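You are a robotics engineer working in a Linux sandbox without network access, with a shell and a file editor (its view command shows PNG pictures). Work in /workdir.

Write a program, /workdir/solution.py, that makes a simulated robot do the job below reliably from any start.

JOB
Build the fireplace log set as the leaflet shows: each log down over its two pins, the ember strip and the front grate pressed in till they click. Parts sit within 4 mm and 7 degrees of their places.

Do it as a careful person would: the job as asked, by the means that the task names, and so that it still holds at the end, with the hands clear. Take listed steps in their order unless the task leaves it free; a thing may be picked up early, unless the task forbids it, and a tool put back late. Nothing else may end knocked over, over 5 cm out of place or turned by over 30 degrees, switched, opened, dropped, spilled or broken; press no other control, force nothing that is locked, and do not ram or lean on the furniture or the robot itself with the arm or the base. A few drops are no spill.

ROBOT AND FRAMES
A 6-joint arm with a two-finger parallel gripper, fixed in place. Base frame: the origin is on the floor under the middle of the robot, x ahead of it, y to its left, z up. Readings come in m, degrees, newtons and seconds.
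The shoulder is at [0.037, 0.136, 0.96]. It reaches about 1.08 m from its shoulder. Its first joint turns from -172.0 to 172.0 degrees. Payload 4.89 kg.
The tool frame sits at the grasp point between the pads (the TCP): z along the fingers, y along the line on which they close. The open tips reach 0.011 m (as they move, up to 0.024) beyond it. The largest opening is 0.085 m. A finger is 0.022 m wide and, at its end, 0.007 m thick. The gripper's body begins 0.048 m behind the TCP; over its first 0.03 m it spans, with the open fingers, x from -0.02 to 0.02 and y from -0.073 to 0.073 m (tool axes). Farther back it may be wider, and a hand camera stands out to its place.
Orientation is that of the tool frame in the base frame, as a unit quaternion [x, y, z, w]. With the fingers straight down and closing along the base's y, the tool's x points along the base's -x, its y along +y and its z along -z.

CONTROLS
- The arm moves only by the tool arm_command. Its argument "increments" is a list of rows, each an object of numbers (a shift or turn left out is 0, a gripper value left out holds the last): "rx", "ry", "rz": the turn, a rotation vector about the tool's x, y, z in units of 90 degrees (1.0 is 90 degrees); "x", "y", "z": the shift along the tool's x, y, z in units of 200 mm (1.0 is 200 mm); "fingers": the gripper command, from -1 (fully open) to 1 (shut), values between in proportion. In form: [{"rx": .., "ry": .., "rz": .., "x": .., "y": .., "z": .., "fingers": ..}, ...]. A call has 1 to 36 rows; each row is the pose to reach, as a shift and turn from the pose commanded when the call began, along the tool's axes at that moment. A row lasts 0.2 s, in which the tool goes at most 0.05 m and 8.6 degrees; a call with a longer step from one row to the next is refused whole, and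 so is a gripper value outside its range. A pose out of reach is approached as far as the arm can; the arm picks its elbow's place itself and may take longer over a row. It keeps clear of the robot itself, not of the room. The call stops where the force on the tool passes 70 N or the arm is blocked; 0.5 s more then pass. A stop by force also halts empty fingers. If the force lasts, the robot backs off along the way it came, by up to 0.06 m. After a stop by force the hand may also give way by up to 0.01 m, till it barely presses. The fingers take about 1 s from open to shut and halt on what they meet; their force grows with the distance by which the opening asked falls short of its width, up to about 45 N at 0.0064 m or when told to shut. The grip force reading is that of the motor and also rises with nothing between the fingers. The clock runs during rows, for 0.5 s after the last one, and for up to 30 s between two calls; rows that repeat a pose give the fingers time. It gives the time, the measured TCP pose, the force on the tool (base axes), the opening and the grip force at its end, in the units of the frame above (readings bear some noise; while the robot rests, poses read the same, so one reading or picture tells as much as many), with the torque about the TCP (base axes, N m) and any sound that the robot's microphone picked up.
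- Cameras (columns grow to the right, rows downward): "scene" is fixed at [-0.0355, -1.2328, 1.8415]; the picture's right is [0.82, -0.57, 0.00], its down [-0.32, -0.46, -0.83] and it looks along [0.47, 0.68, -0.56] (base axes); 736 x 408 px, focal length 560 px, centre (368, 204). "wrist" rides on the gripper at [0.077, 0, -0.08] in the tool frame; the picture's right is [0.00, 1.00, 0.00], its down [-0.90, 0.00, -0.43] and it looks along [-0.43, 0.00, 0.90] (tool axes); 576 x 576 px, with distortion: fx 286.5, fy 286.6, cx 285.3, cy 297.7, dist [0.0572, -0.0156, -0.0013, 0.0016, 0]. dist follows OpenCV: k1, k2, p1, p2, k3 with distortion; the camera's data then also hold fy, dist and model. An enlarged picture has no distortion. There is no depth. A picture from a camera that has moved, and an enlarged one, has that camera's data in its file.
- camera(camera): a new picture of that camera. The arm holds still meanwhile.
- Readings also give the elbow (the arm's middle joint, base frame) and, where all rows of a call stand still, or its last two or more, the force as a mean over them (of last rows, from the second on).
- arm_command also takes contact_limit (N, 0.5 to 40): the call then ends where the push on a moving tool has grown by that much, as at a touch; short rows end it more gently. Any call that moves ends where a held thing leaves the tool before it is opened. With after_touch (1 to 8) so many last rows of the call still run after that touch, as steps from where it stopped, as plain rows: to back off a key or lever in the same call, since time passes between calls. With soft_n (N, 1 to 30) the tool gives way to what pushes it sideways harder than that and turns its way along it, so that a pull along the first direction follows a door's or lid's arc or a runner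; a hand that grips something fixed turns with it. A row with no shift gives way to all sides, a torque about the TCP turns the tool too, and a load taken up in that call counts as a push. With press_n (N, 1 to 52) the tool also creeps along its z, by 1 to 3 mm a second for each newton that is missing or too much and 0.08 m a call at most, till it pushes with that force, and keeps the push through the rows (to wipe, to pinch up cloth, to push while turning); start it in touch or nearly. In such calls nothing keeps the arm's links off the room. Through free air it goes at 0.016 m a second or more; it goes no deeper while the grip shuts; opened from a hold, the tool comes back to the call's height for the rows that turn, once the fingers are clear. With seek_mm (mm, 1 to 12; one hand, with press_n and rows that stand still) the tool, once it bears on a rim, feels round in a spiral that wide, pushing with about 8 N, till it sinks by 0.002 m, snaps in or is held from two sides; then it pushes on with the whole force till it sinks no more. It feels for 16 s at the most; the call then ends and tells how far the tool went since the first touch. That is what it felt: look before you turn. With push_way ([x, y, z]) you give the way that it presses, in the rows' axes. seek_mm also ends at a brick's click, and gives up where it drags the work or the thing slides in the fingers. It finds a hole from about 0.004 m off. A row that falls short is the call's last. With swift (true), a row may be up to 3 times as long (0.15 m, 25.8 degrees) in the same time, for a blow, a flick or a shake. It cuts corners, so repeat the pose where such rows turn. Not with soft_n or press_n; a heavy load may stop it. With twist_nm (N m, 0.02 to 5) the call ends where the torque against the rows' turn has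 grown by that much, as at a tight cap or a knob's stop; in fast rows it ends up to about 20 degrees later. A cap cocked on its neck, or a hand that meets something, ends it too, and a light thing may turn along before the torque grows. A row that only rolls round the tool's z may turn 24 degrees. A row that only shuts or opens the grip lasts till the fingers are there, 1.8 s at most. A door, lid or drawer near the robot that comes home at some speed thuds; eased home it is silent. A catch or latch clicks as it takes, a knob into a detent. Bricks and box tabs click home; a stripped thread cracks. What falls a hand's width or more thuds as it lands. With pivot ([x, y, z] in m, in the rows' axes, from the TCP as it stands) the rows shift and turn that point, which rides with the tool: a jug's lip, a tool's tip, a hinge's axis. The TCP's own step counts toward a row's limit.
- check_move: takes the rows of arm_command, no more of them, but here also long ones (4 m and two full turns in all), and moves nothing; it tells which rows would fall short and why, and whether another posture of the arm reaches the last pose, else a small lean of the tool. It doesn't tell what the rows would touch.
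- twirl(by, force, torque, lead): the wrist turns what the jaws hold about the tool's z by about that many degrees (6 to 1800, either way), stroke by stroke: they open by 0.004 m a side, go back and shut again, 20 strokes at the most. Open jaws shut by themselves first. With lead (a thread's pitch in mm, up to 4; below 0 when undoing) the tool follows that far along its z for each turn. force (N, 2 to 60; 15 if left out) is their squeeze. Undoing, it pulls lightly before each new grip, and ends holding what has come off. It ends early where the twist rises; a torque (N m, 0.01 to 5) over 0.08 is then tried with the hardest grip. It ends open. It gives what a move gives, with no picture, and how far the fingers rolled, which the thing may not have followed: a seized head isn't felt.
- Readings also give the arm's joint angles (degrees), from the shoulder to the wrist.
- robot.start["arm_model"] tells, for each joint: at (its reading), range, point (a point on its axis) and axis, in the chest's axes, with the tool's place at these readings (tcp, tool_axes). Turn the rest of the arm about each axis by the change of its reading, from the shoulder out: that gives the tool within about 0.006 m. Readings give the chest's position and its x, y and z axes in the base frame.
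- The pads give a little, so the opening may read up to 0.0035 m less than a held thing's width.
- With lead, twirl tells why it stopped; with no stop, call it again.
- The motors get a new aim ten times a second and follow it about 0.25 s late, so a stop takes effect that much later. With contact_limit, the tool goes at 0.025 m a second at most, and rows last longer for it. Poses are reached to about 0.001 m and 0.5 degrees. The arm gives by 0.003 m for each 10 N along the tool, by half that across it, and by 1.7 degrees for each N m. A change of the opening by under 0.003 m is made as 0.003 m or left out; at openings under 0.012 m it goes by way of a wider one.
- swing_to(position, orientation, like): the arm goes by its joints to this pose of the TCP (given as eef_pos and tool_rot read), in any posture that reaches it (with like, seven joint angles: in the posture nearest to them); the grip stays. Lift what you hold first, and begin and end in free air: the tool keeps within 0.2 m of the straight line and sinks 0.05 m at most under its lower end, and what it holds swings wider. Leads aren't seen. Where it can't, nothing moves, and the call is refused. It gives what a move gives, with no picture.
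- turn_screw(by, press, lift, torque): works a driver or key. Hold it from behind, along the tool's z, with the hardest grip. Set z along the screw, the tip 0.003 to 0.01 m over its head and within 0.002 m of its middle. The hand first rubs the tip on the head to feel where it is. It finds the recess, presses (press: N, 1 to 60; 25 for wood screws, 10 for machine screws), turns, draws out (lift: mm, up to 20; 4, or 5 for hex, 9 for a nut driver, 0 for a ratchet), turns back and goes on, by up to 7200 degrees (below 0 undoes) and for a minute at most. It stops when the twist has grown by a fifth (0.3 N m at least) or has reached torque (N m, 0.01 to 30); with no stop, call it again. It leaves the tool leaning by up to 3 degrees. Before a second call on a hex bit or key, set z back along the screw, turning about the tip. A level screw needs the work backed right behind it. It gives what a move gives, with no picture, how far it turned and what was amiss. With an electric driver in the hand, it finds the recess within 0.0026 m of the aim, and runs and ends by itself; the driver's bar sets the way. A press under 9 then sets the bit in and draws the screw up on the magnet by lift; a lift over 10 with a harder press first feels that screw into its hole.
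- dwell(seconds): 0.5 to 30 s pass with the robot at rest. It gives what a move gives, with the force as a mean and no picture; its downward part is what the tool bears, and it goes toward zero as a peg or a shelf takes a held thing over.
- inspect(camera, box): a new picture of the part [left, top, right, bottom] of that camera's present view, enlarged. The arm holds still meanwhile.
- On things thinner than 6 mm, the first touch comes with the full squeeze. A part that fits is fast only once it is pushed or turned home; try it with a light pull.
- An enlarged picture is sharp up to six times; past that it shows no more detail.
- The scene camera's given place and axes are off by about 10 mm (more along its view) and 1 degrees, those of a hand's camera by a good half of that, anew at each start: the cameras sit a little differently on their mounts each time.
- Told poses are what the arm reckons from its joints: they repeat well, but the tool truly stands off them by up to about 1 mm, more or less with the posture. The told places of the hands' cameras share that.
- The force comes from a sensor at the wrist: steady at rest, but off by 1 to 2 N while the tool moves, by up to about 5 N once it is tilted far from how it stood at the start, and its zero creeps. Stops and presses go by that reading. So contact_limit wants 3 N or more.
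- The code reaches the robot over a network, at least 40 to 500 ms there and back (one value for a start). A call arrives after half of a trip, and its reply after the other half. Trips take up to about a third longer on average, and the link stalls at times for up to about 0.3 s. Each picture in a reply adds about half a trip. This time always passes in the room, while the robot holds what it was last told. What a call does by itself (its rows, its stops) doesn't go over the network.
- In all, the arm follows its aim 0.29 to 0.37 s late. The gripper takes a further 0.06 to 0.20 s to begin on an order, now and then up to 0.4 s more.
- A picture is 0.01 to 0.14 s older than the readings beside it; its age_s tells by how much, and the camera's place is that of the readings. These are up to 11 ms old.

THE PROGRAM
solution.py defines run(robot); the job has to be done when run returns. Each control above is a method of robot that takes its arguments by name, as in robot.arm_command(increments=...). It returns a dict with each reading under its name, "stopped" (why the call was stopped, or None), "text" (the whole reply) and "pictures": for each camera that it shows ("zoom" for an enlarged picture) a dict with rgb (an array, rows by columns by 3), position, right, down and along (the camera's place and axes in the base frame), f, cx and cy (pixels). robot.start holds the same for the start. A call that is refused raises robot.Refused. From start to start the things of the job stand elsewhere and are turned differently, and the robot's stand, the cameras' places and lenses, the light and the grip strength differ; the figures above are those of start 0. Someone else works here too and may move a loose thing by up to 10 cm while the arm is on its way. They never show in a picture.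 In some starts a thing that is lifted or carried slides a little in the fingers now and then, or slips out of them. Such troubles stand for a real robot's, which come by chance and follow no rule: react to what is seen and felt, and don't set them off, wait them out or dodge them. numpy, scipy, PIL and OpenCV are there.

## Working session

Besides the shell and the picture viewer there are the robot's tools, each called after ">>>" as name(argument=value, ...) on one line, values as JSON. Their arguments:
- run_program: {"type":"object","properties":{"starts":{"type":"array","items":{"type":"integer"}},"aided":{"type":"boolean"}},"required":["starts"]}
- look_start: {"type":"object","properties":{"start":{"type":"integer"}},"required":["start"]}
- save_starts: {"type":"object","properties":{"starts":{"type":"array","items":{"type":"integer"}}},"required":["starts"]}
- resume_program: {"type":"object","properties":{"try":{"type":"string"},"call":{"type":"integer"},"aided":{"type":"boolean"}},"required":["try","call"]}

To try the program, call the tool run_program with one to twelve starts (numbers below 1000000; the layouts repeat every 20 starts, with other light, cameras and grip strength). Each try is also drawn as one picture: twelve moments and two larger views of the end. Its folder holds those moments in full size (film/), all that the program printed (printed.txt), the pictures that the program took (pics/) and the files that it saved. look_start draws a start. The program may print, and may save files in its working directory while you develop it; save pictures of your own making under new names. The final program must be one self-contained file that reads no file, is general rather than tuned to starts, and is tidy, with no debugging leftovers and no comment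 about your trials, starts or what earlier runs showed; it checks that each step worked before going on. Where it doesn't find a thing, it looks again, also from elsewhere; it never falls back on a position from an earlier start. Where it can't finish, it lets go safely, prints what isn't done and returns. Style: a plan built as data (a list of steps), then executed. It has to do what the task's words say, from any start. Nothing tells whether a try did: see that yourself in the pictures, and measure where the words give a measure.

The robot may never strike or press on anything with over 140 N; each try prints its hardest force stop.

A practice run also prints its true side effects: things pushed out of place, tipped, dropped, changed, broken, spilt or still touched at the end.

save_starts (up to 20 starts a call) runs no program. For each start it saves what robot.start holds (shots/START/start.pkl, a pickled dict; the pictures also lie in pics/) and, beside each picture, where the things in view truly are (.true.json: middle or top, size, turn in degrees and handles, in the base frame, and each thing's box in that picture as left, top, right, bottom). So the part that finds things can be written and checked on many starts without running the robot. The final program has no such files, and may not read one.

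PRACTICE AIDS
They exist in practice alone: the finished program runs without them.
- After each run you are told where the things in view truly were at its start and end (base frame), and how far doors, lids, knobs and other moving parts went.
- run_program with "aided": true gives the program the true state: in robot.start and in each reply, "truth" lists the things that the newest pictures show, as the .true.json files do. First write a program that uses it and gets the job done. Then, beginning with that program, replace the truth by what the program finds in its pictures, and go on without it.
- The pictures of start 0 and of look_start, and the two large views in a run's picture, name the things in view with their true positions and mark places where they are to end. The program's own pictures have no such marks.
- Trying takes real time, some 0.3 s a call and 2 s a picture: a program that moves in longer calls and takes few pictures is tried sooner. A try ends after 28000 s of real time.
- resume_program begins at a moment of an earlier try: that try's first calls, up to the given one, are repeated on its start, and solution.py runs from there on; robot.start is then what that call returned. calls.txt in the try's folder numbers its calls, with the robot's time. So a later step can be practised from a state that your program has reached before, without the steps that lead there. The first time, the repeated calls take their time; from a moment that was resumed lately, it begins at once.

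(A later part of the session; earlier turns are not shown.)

View /workdir/pics/all_scene0.png

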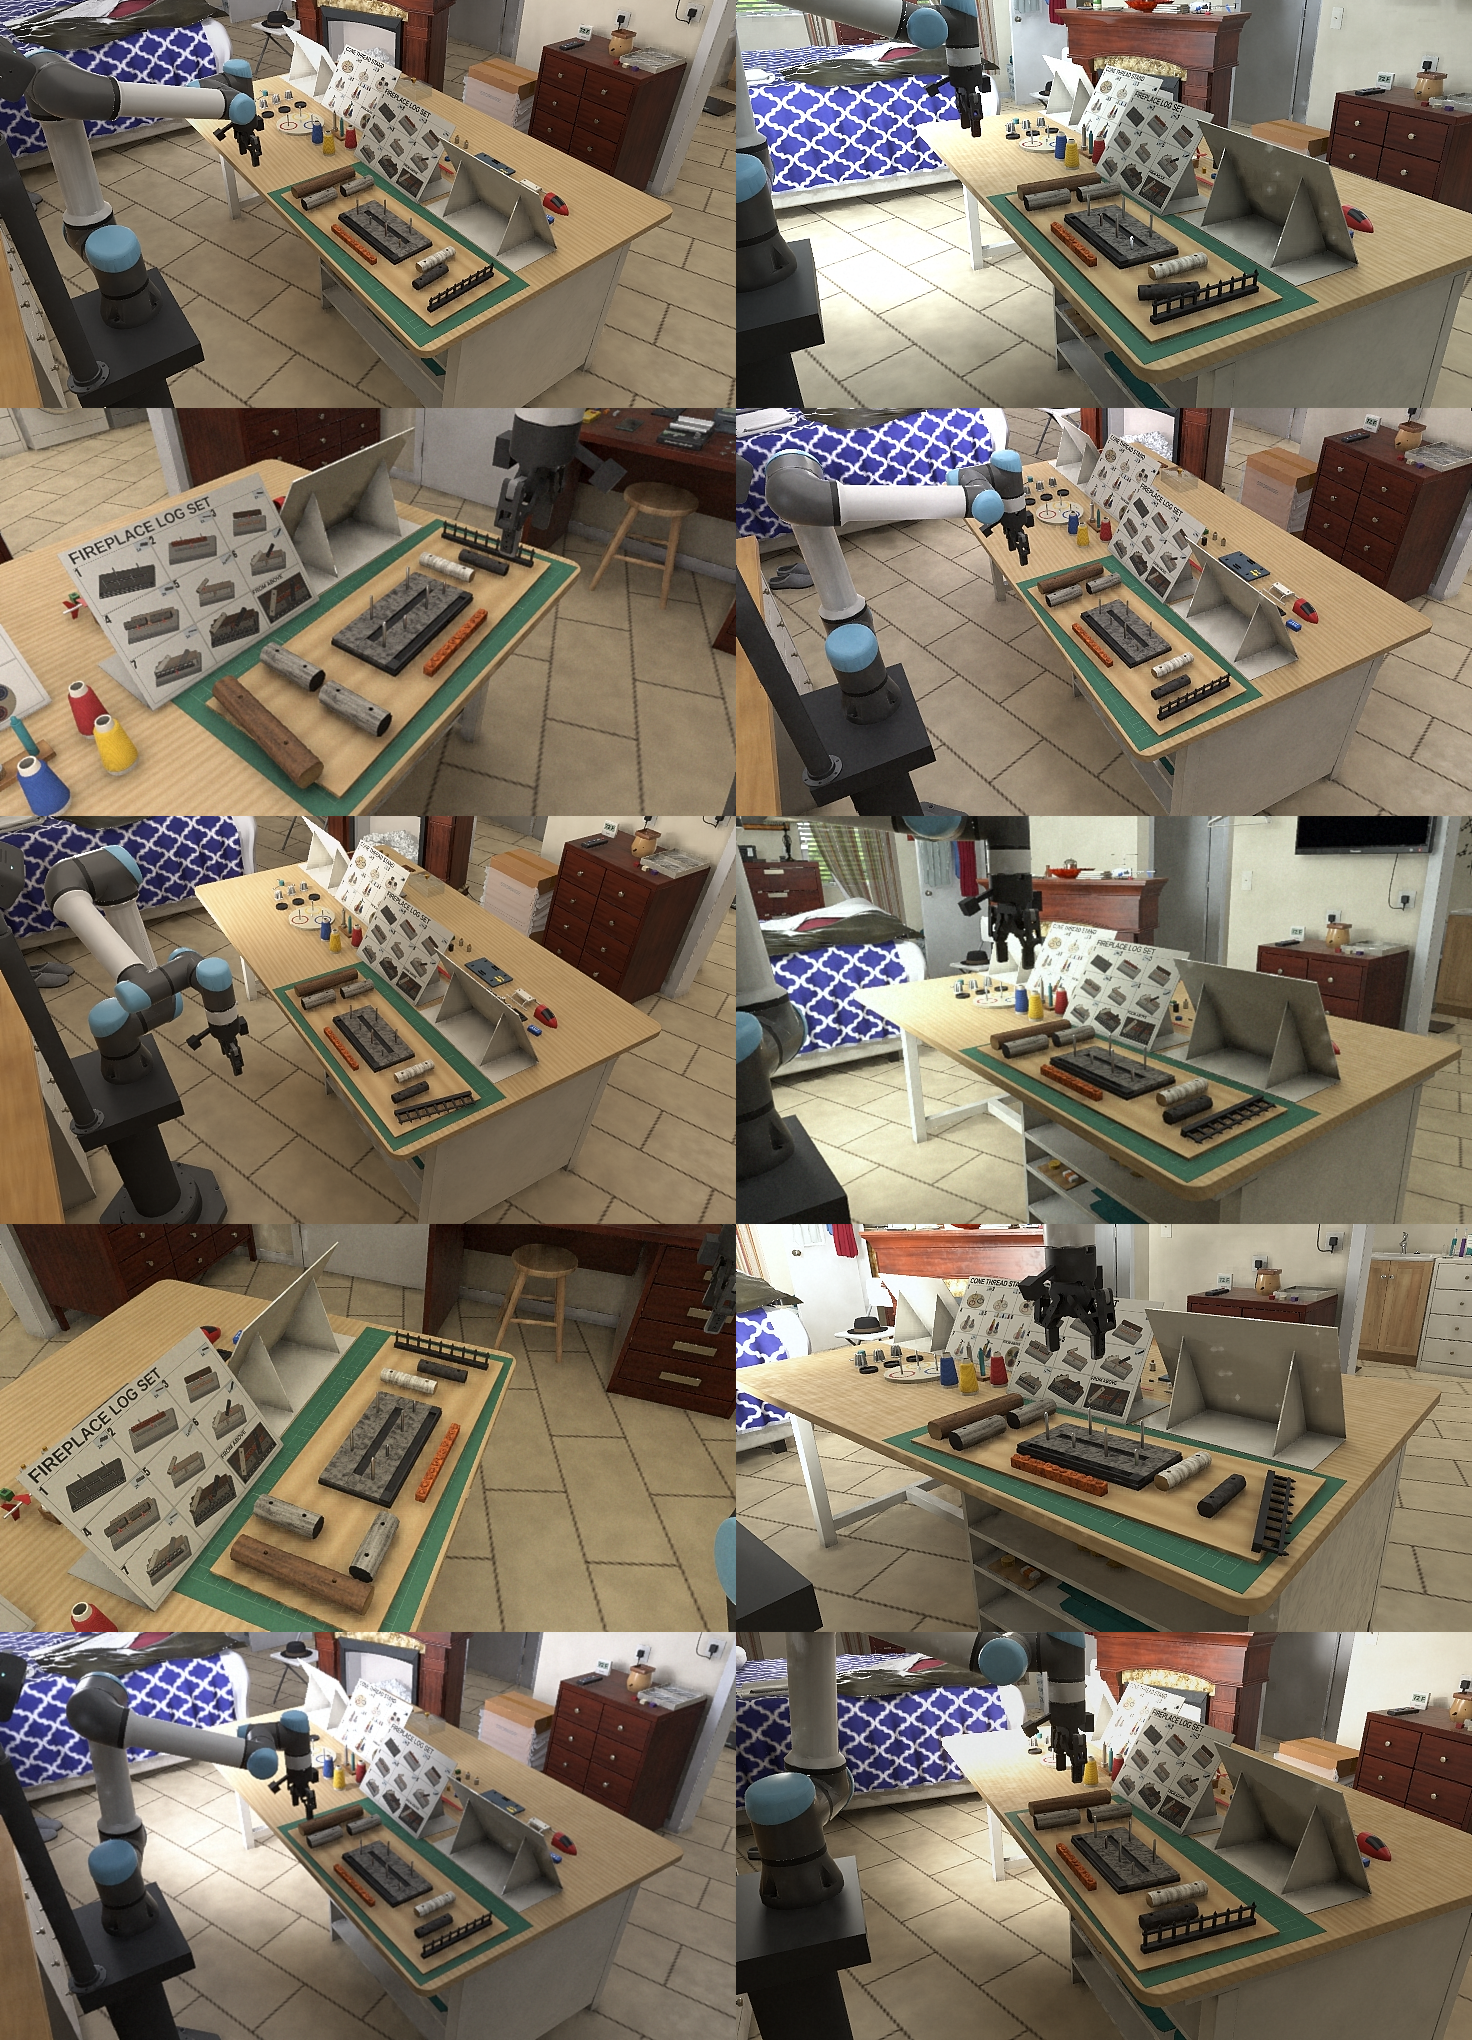

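View /workdir/pics/all_wrist.png

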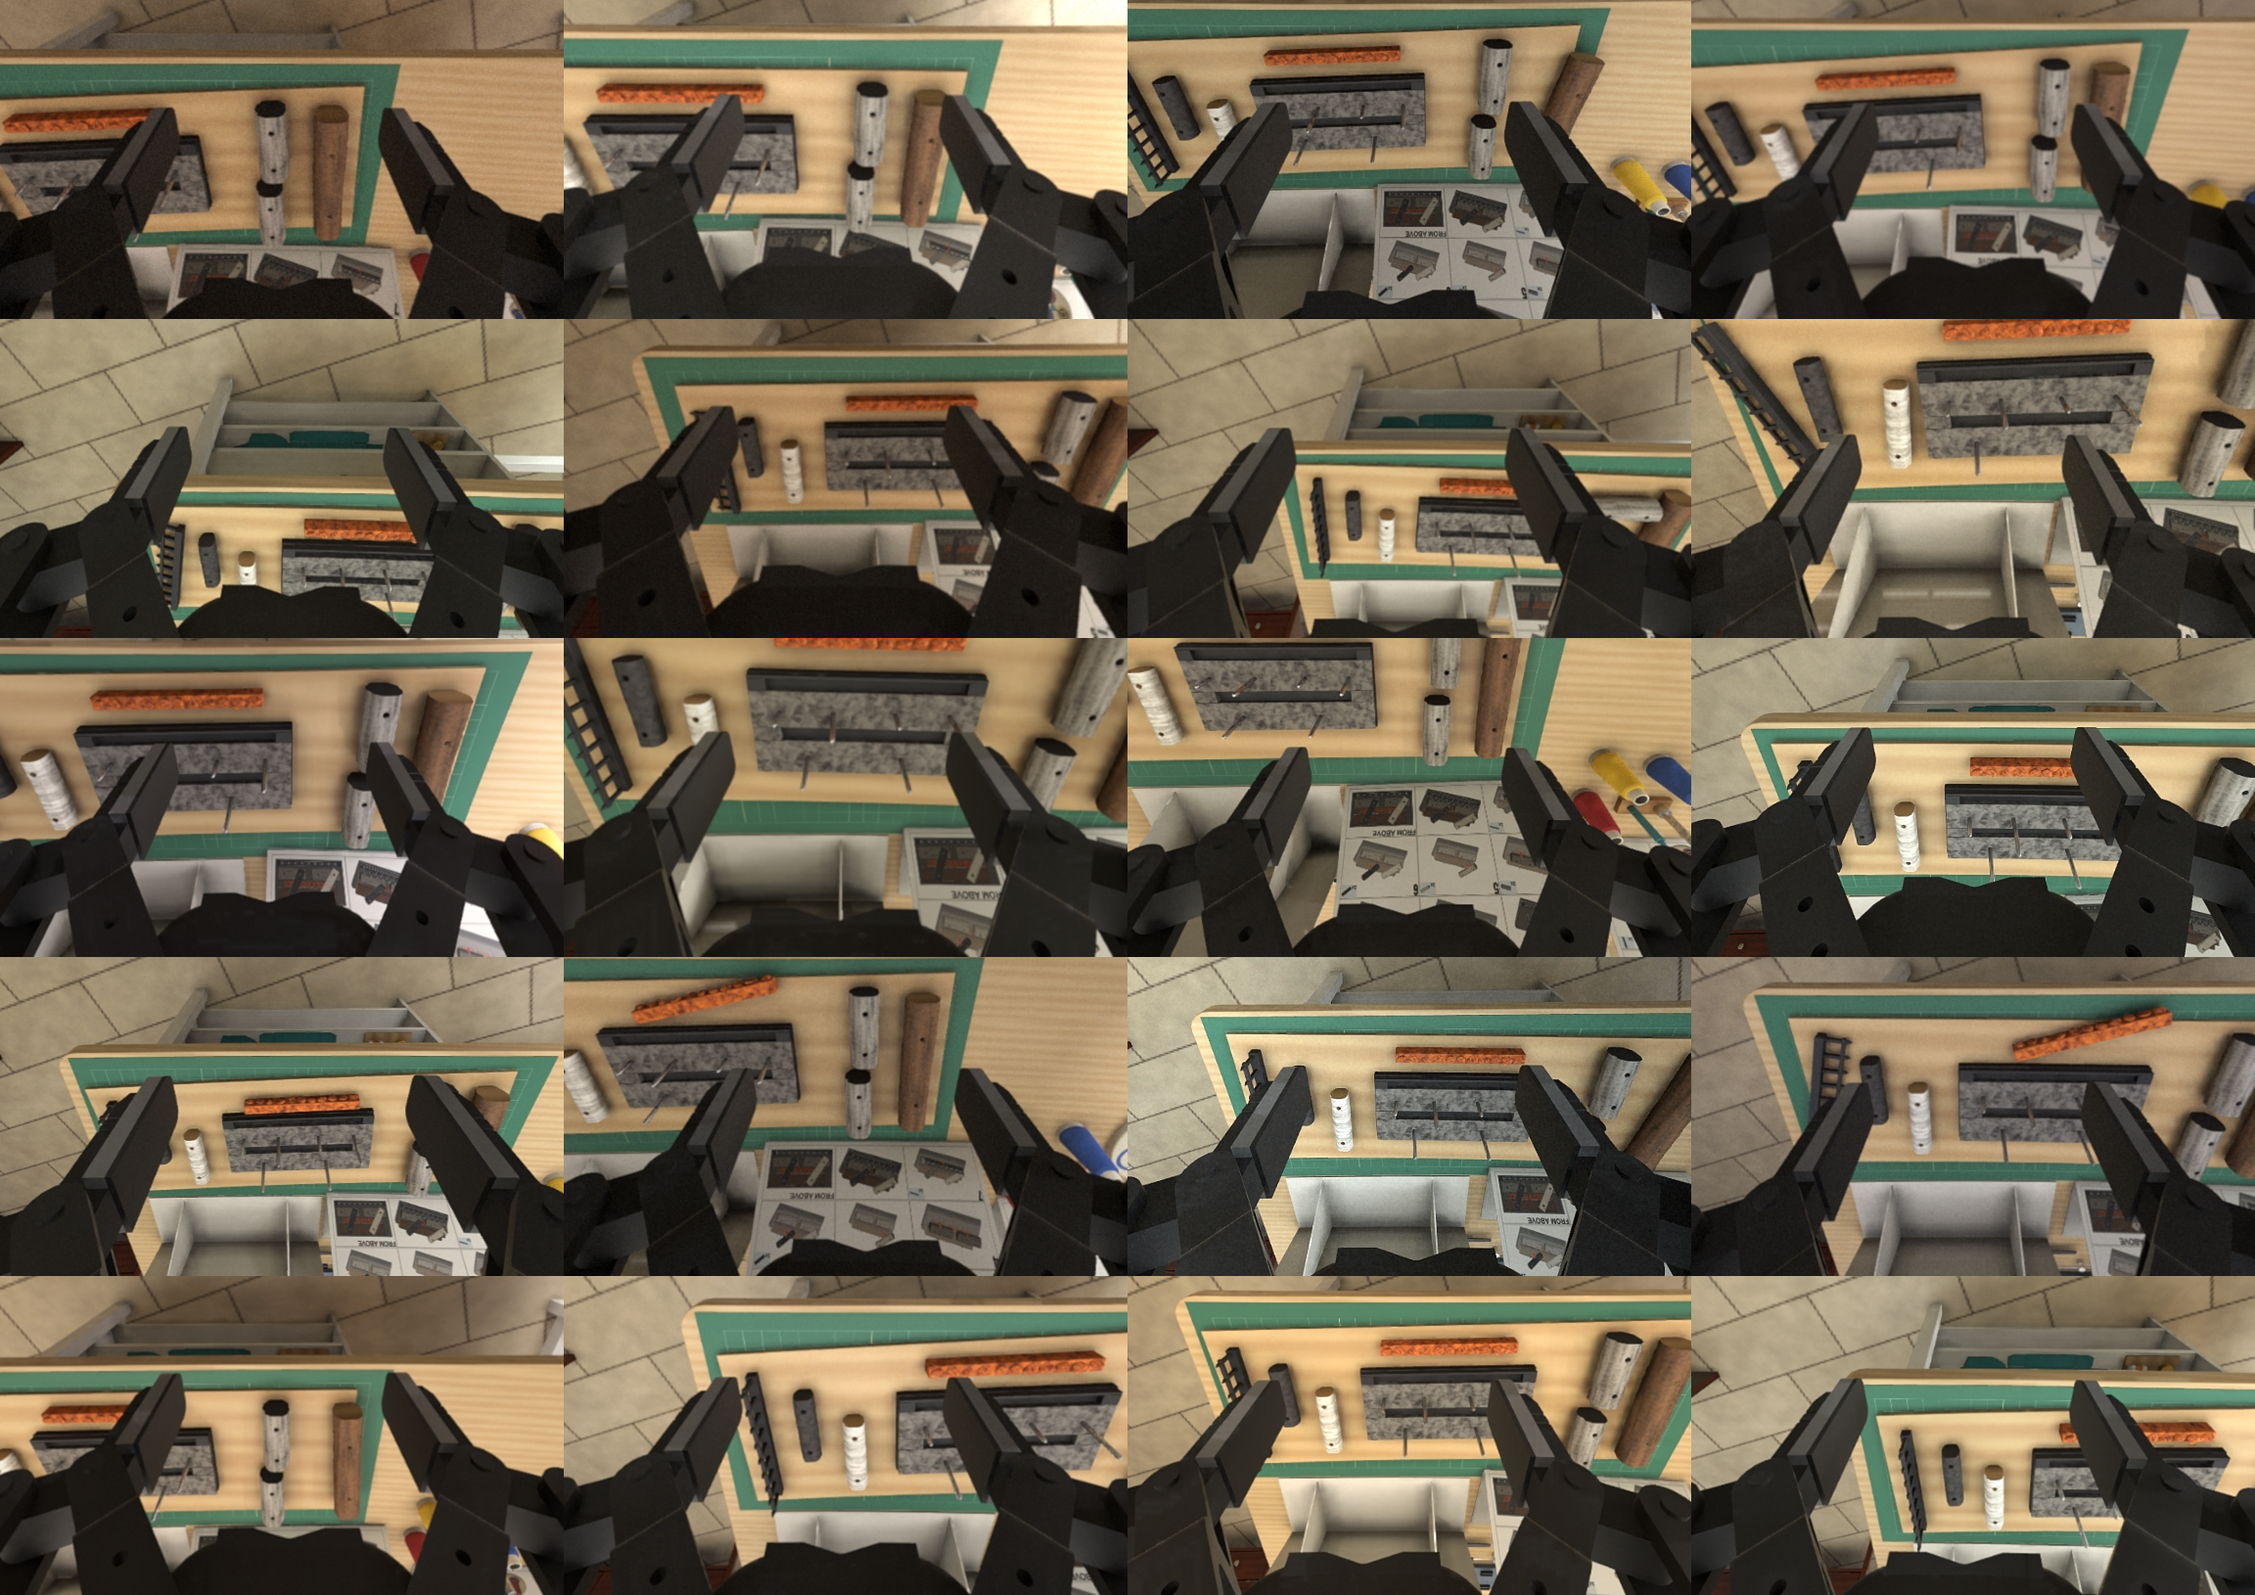

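```bash
mkdir -p /workdir/dev; cd /workdir; cat > dev/base.py <<'EOF'
import numpy as np, cv2, pickle, json
from scipy.spatial.transform import Rotation as Rot

DOWN = np.diag([-1.0, 1.0, -1.0])
def rz(a): return Rot.from_euler('z', a, degrees=True).as_matrix()
def ry(a): return Rot.from_euler('y', a, degrees=True).as_matrix()
def rx(a): return Rot.from_euler('x', a, degrees=True).as_matrix()

class Arm:
    def __init__(s, robot):
        s.r = robot; s.last = robot.start; s.n = 0; s.log=[]
    @property
    def p(s): return np.array(s.last['eef_pos'], float)
    @property
    def R(s): return Rot.from_quat(s.last['tool_rot']).as_matrix()
    def go(s, p, R=None, grip=None, step=0.04, **kw):
        for _ in range(4):
            p0, R0 = s.p, s.R
            if R is None: R = R0
            d = R0.T @ (np.array(p) - p0); w = Rot.from_matrix(R0.T @ R).as_rotvec(degrees=True)
            n = int(max(np.linalg.norm(d)/step, np.linalg.norm(w)/7.5))+1
            rows = []
            for i in range(1, min(n,35)+1):
                a = d*i/n/0.2; b = w*i/n/90
                row = dict(x=a[0], y=a[1], z=a[2], rx=b[0], ry=b[1], rz=b[2])
                if grip is not None: row['fingers'] = grip
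                rows.append({k: float(v) for k, v in row.items()})
            rows.append(rows[-1])
            s.last = s.r.arm_command(increments=rows, **kw)
            if n <= 35: break
        return s.last
    def keep(s, pic, tag, rep=None):
        d = dict(pic); d['eef'] = s.p; d['R'] = s.R; d['truth'] = (rep or {}).get('truth'); d['grip']=s.last['grip_width']
        pickle.dump(d, open(f'{tag}.pkl', 'wb'))
        cv2.imwrite(f'{tag}.png', pic['rgb'][..., ::-1])
        return pic
    def shot(s, tag, cam='wrist'):
        rep = s.r.camera(camera=cam)
        return s.keep(rep['pictures'][cam], tag, rep)
    def zoom(s, tag, box, cam='wrist'):
        rep = s.r.inspect(camera=cam, box=[int(v) for v in box])
        return s.keep(rep['pictures']['zoom'], tag, rep)
EOF
cat dev/base.py > solution.py; cat >> solution.py <<'EOF'

def run(robot):
    a = Arm(robot)
    print(robot.start['truth'])
    T = {t['name']: t for t in robot.start['truth']} if isinstance(robot.start['truth'], list) else {t['name']: t for t in robot.start['truth']['things']}
    b = np.array(T['log bed']['centre'])
    a.zoom('s_leaf', [50,60,320,310], 'scene')
    r = a.go([b[0]+0.02, b[1]+0.22, 1.05], ry(-25) @ DOWN)
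    print(r['text'], r.keys(), r['pictures'].keys())
    a.shot('leaf0')
    a.zoom('leaf1', [100,100,480,480])
    r = a.go([b[0]+0.07, b[1], 1.0], ry(25) @ DOWN)
    print(r['text'])
    a.shot('bed0')
    a.zoom('bed1', [100,100,480,400])
    r = a.go([b[0]+0.07, b[1], 0.9], DOWN)
    a.shot('bed2')
EOF
```

```text
(no output)
```

>>> run_program(starts=[2], aided=true)

```text
start 2: the program ran to its end; ended at 9 s after 9 calls; force stops 0; side effects: none; picture: runs/003_start2/film.png
truly, at the start (base frame, m): log bed middle [0.774, -0.052, 0.79], turned -88.0 degrees; back log middle [0.777, 0.334, 0.77], turned -8.0 degrees; front log middle [0.69, 0.21, 0.77], turned 2.0 degrees; front log middle [0.845, 0.205, 0.77], turned 2.0 degrees; birch log middle [0.812, -0.266, 0.764], turned 2.0 degrees; charred log middle [0.754, -0.338, 0.764], turned 2.0 degrees; ember strip middle [0.652, -0.057, 0.763], turned -88.0 degrees; front grate middle [0.787, -0.407, 0.776], turned 2.0 degrees
truly, at the end (base frame, m): log bed middle [0.774, -0.052, 0.79], turned -88.0 degrees; back log middle [0.777, 0.334, 0.77], turned -8.0 degrees; front log middle [0.69, 0.21, 0.77], turned 2.0 degrees; front log middle [0.845, 0.205, 0.77], turned 2.0 degrees; birch log middle [0.812, -0.266, 0.764], turned 2.0 degrees; charred log middle [0.754, -0.338, 0.764], turned 2.0 degrees; ember strip middle [0.652, -0.057, 0.763], turned -88.0 degrees; front grate middle [0.787, -0.407, 0.776], turned 2.0 degrees; plywood board middle [0.774, -0.052, 0.746], turned -88.0 degrees; helicopter leaflet middle [1.089, -0.22, 0.873], turned 90.0 degrees; log set leaflet middle [1.071, 0.21, 0.873], turned -90.0 degrees; lower rotor middle [1.223, -0.075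, 0.747], turned 90.0 degrees
[{'name': 'log bed', 'centre': [0.774, -0.052, 0.79], 'size': [0.3, 0.156, 0.08], 'yaw': -88.0, 'tilt': 0, 'foot_top_z': [0.75, 0.83]}, {'name': 'back log', 'centre': [0.777, 0.334, 0.77], 'size': [0.25, 0.048, 0.04], 'yaw': -8.0, 'tilt': 0, 'foot_top_z': [0.75, 0.79]}, {'name': 'front log', 'centre': [0.69, 0.21, 0.77], 'size': [0.124, 0.045, 0.04], 'yaw': 2.0, 'tilt': 0, 'foot_top_z': [0.75, 0.79]}, {'name': 'front log', 'centre': [0.845, 0.205, 0.77], 'size': [0.124, 0.045, 0.04], 'yaw': 2.0, 'tilt': 0, 'foot_top_z': [0.75, 0.79]}, {'name': 'birch log', 'centre': [0.812, -0.266, 0.764], 'size': [0.135, 0.033, 0.028], 'yaw': 2.0, 'tilt': 0, 'foot_top_z': [0.75, 0.778]}, {'name': 'charred log', 'centre': [0.754, -0.338, 0.764], 'size': [0.12, 0.031, 0.027], 'yaw': 2.0, 'tilt': 0, 'foot_top_z': [0.75, 0.777]}, {'name': 'ember strip', 'centre': [0.652, -0.057, 0.763], 'size': [0.22, 0.02, 0.026], 'yaw': -88.0, 'tilt': 0, 'foot_top_z': [0.75, 0.776]}, {'name': 'front grate', 'centre': [0.787, -0.407, 0.776], 'size': [0.25, 0.016, 0.051], 'yaw': 2.0, 'tilt': 0, 'foot_top_z': [0.75, 0.801]}]
clock: 3.0
eef_pos: [0.7936, 0.1687, 1.0497]
tool_rot: [0.001, 0.976, -0.001, 0.216]
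contact_force: [-1.0, -0.1, -0.4]
torque: [-0.03, -0.11, -0.01]
grip_width: 0.0853
grip_force: 0.1
joint angles: [3.2, 24.5, 0.0, 83.3, 132.6, 91.4, 3.0]
elbow: [0.2349, 0.017, 1.347]
joints allow a turn about the tool's z of: [170.0, -170.0]
chest position: [-0.0001, 0.0001, 0.9599]
chest axes: [[1.0, 0.0, 0.0], [0.0, 1.0, 0.0], [0.0, 0.0, 1.0]] dict_keys(['stopped', 'text', 'clock', 'eef_pos', 'tool_rot', 'contact_force', 'torque', 'grip_width', 'grip_force', 'joint angles', 'elbow', "joints allow a turn about the tool's z of", 'chest position', 'chest axes', 'truth', 'pictures']) dict_keys([])
clock: 6.2
eef_pos: [0.8388, -0.0316, 1.0043]
tool_rot: [-0.001, 0.985, 0.0, -0.172]
contact_force: [1.0, 0.6, 0.6]
torque: [-0.08, 0.08, 0.04]
grip_width: 0.0853
grip_force: 0.1
joint angles: [-11.0, 65.2, 0.0, 6.0, 51.6, 93.8, -10.5]
elbow: [0.44, -0.0668, 1.1389]
out of reach, approached as far as the arm can: row 7 (row 7: joint 3 at its end (1 is at the shoulder); short by 0.022 m and 5.0 degrees)
joints allow a turn about the tool's z of: [180.0, -160.0]
chest position: [-0.0001, 0.0001, 0.9599]
chest axes: [[1.0, -0.0001, 0.0], [0.0001, 1.0, 0.0], [0.0, 0.0, 1.0]]
```

```bash
cd /workdir; ls -R runs/003_start2; cat runs/003_start2/calls.txt
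```

```text
runs/003_start2:
bed0.pkl
bed0.png
bed1.pkl
bed1.png
bed2.pkl
bed2.png
calls.txt
film
film.png
leaf0.pkl
leaf0.png
leaf1.pkl
leaf1.png
pics
printed.txt
s_leaf.pkl
s_leaf.png
solution.py

runs/003_start2/film:
00_0s.png
01_0s.png
02_0s.png
03_6s.png
04_6s.png
05_6s.png
06_6s.png
07_6s.png
08_6s.png
09_9s.png
10_9s.png
11_9s.png

runs/003_start2/pics:
000_scene.json
000_scene.png
000_wrist.json
000_wrist.png
001_zoom.json
001_zoom.png
003_wrist.json
003_wrist.png
004_zoom.json
004_zoom.png
007_wrist.json
007_wrist.png
008_zoom.json
008_zoom.png
010_wrist.json
010_wrist.png
1 0.1 s inspect
2 3.0 s arm_command
3 3.2 s camera
4 3.6 s inspect
5 6.2 s arm_command
6 6.4 s camera
7 6.8 s inspect
8 8.8 s arm_command
9 9.0 s camera
```

View /workdir/runs/003_start2/film.png

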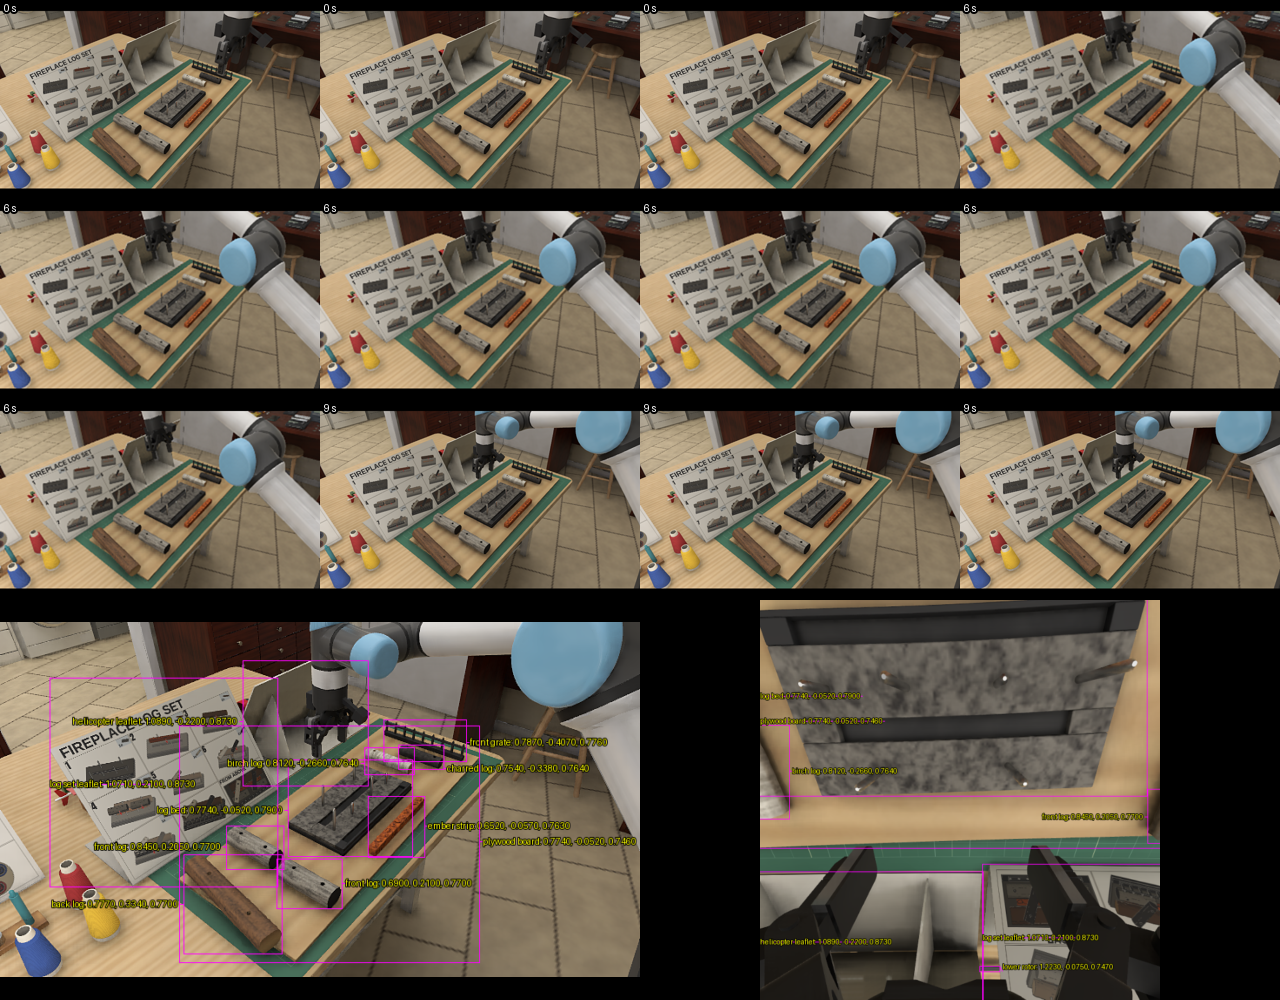

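View /workdir/runs/003_start2/s_leaf.png

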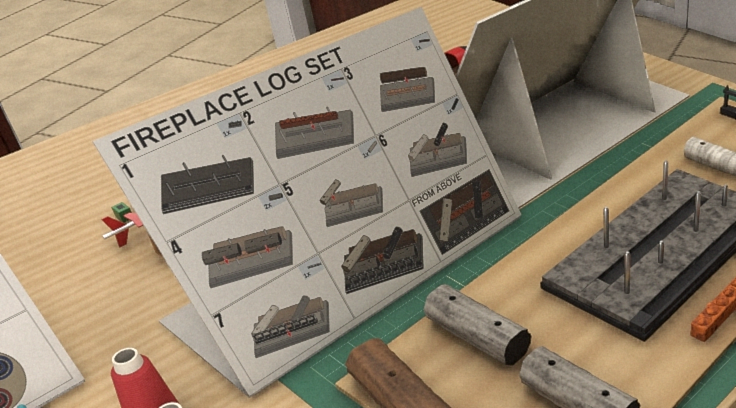

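View /workdir/runs/003_start2/leaf0.png

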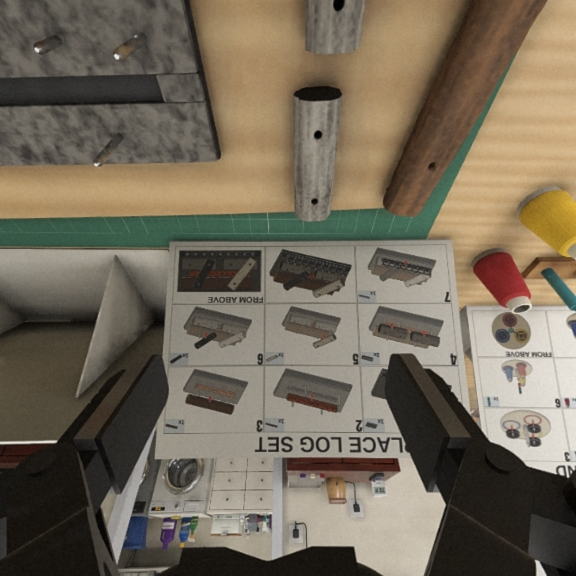

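View /workdir/runs/003_start2/bed1.png

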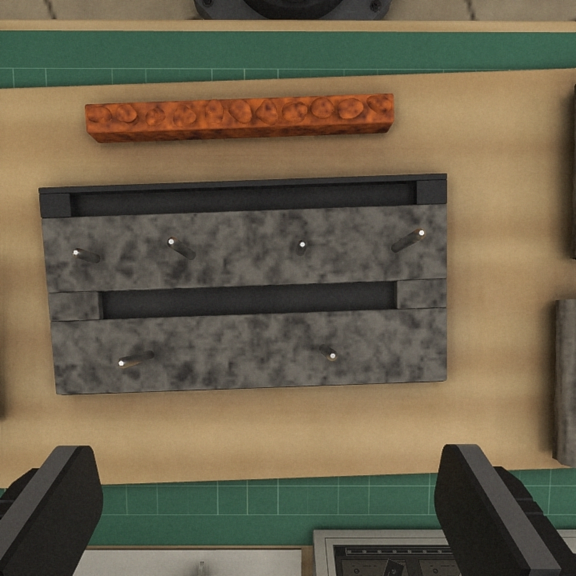

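```bash
cd /workdir; cat dev/base.py > solution.py; cat >> solution.py <<'EOF'

def proj(pic, P):
    d = np.asarray(P) - pic['position']
    x, y, z = d @ pic['right'], d @ pic['down'], d @ pic['along']
    return np.array([pic['cx'] + pic['f'] * x / z, pic['cy'] + pic['f'] * y / z])
def run(robot):
    a = Arm(robot)
    T = {t['name']: t for t in robot.start['truth']}
    b = np.array(T['log bed']['centre'])
    r = a.go([0.90, 0.21, 1.0], ry(-40) @ DOWN)
    print(r['text'])
    pic = a.shot('leaf0')
    c = proj(pic, [1.05, .21, .87]); print(c)
    for i in range(3):
        for j in range(3):
            u = c[0] + (j-1)*135; v = c[1] + (i-1)*100-20
            a.zoom(f'leaf_{i}{j}', [u-80, v-80, u+80, v+80])
    a.go([0.7, 0.0, 1.0], DOWN)
    def view(tag, P, R, dist, half):
        along = R @ np.array([-0.43, 0, 0.903])
        cam = np.array(P) - along*dist
        tcp = cam - R @ np.array([0.077, 0, -0.08])
        r = a.go(tcp, R); print(tag, tcp, r['eef_pos'], r['stopped'])
        pic = a.shot(tag)
        c = proj(pic, P)
        a.zoom(tag+'z', [c[0]-half, c[1]-half, c[0]+half, c[1]+half])
    view('bedf', b, ry(-30) @ DOWN, 0.3, 170)
    view('beds', b, rz(90) @ ry(-25) @ DOWN, 0.35, 130)
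    g = np.array(T['front grate']['centre'])
    view('grate', g, rz(-90) @ ry(-25) @ DOWN, 0.28, 150)
    view('grate2', g, ry(-20) @ DOWN, 0.28, 120)
    view('birch', T['birch log']['centre'], ry(-15) @ DOWN, 0.25, 130)
    view('ember', T['ember strip']['centre'], ry(-15) @ DOWN, 0.25, 140)
    view('front', [0.72,0.26,0.77], ry(-15) @ DOWN, 0.3, 140)
EOF
```

```text
(no output)
```

>>> run_program(starts=[2], aided=true)

```text
start 2: the program crashed; ended at 20 s after 21 calls; force stops 0; side effects: none; picture: runs/004_start2/film.png
truly, at the start (base frame, m): log bed middle [0.774, -0.052, 0.79], turned -88.0 degrees; back log middle [0.777, 0.334, 0.77], turned -8.0 degrees; front log middle [0.69, 0.21, 0.77], turned 2.0 degrees; front log middle [0.845, 0.205, 0.77], turned 2.0 degrees; birch log middle [0.812, -0.266, 0.764], turned 2.0 degrees; charred log middle [0.754, -0.338, 0.764], turned 2.0 degrees; ember strip middle [0.652, -0.057, 0.763], turned -88.0 degrees; front grate middle [0.787, -0.407, 0.776], turned 2.0 degrees
truly, at the end (base frame, m): log bed middle [0.774, -0.052, 0.79], turned -88.0 degrees; back log middle [0.777, 0.334, 0.77], turned -8.0 degrees; front log middle [0.69, 0.21, 0.77], turned 2.0 degrees; front log middle [0.845, 0.205, 0.77], turned 2.0 degrees; birch log middle [0.812, -0.266, 0.764], turned 2.0 degrees; charred log middle [0.754, -0.338, 0.764], turned 2.0 degrees; ember strip middle [0.652, -0.057, 0.763], turned -88.0 degrees; front grate middle [0.787, -0.407, 0.776], turned 2.0 degrees; plywood board middle [0.774, -0.052, 0.746], turned -88.0 degrees; helicopter leaflet middle [1.089, -0.22, 0.873], turned 90.0 degrees
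clock: 3.2
eef_pos: [0.899, 0.2105, 0.9992]
tool_rot: [0.0, 0.94, 0.001, 0.34]
contact_force: [-1.8, -0.8, -0.9]
torque: [0.01, -0.23, 0.04]
grip_width: 0.0853
grip_force: 0.1
joint angles: [6.3, 39.6, 0.0, 75.5, 154.7, 94.0, 4.9]
elbow: [0.3279, 0.037, 1.288]
joints allow a turn about the tool's z of: [170.0, -180.0]
chest position: [-0.0001, 0.0001, 0.9599]
chest axes: [[1.0, 0.0, 0.0], [0.0, 1.0, 0.0], [0.0, 0.0, 1.0]]
[283.91446236 279.28949034]
bedf [ 0.63351668 -0.052       0.92932425] [0.6333, -0.0515, 0.9291] None
beds [ 0.774      -0.21837266  0.97287151] [0.775, -0.2183, 0.973] None
grate [ 0.787      -0.2946209   0.91430461] [0.7792, -0.2409, 0.9546] None
Traceback (most recent call last):
  File "solution.py", line 72, in run
    view('grate', g, rz(-90) @ ry(-25) @ DOWN, 0.28, 150)
    ~~~~^^^^^^^^^^^^^^^^^^^^^^^^^^^^^^^^^^^^^^^^^^^^^^^^^
  File "solution.py", line 68, in view
    a.zoom(tag+'z', [c[0]-half, c[1]-half, c[0]+half, c[1]+half])
    ~~~~~~^^^^^^^^^^^^^^^^^^^^^^^^^^^^^^^^^^^^^^^^^^^^^^^^^^^^^^^
  File "solution.py", line 41, in zoom
    rep = s.r.inspect(camera=cam, box=[int(v) for v in box])
Refused: -187 is not a number from 0 to 576
```

```bash
cd /workdir/runs/004_start2; python3 -c "
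import cv2,numpy as np
im=np.vstack([np.hstack([cv2.imread(f'leaf_{i}{j}.png') for j in range(3)]) for i in range(3)])
cv2.imwrite('leafall.png',im[::-1,::-1])
cv2.imwrite('m.png',np.vstack([np.hstack([cv2.imread(f+'.png') for f in r]) for r in [['bedfz','bedsz'],['leaf0','grate']]]))
"
```

```text
(no output)
```

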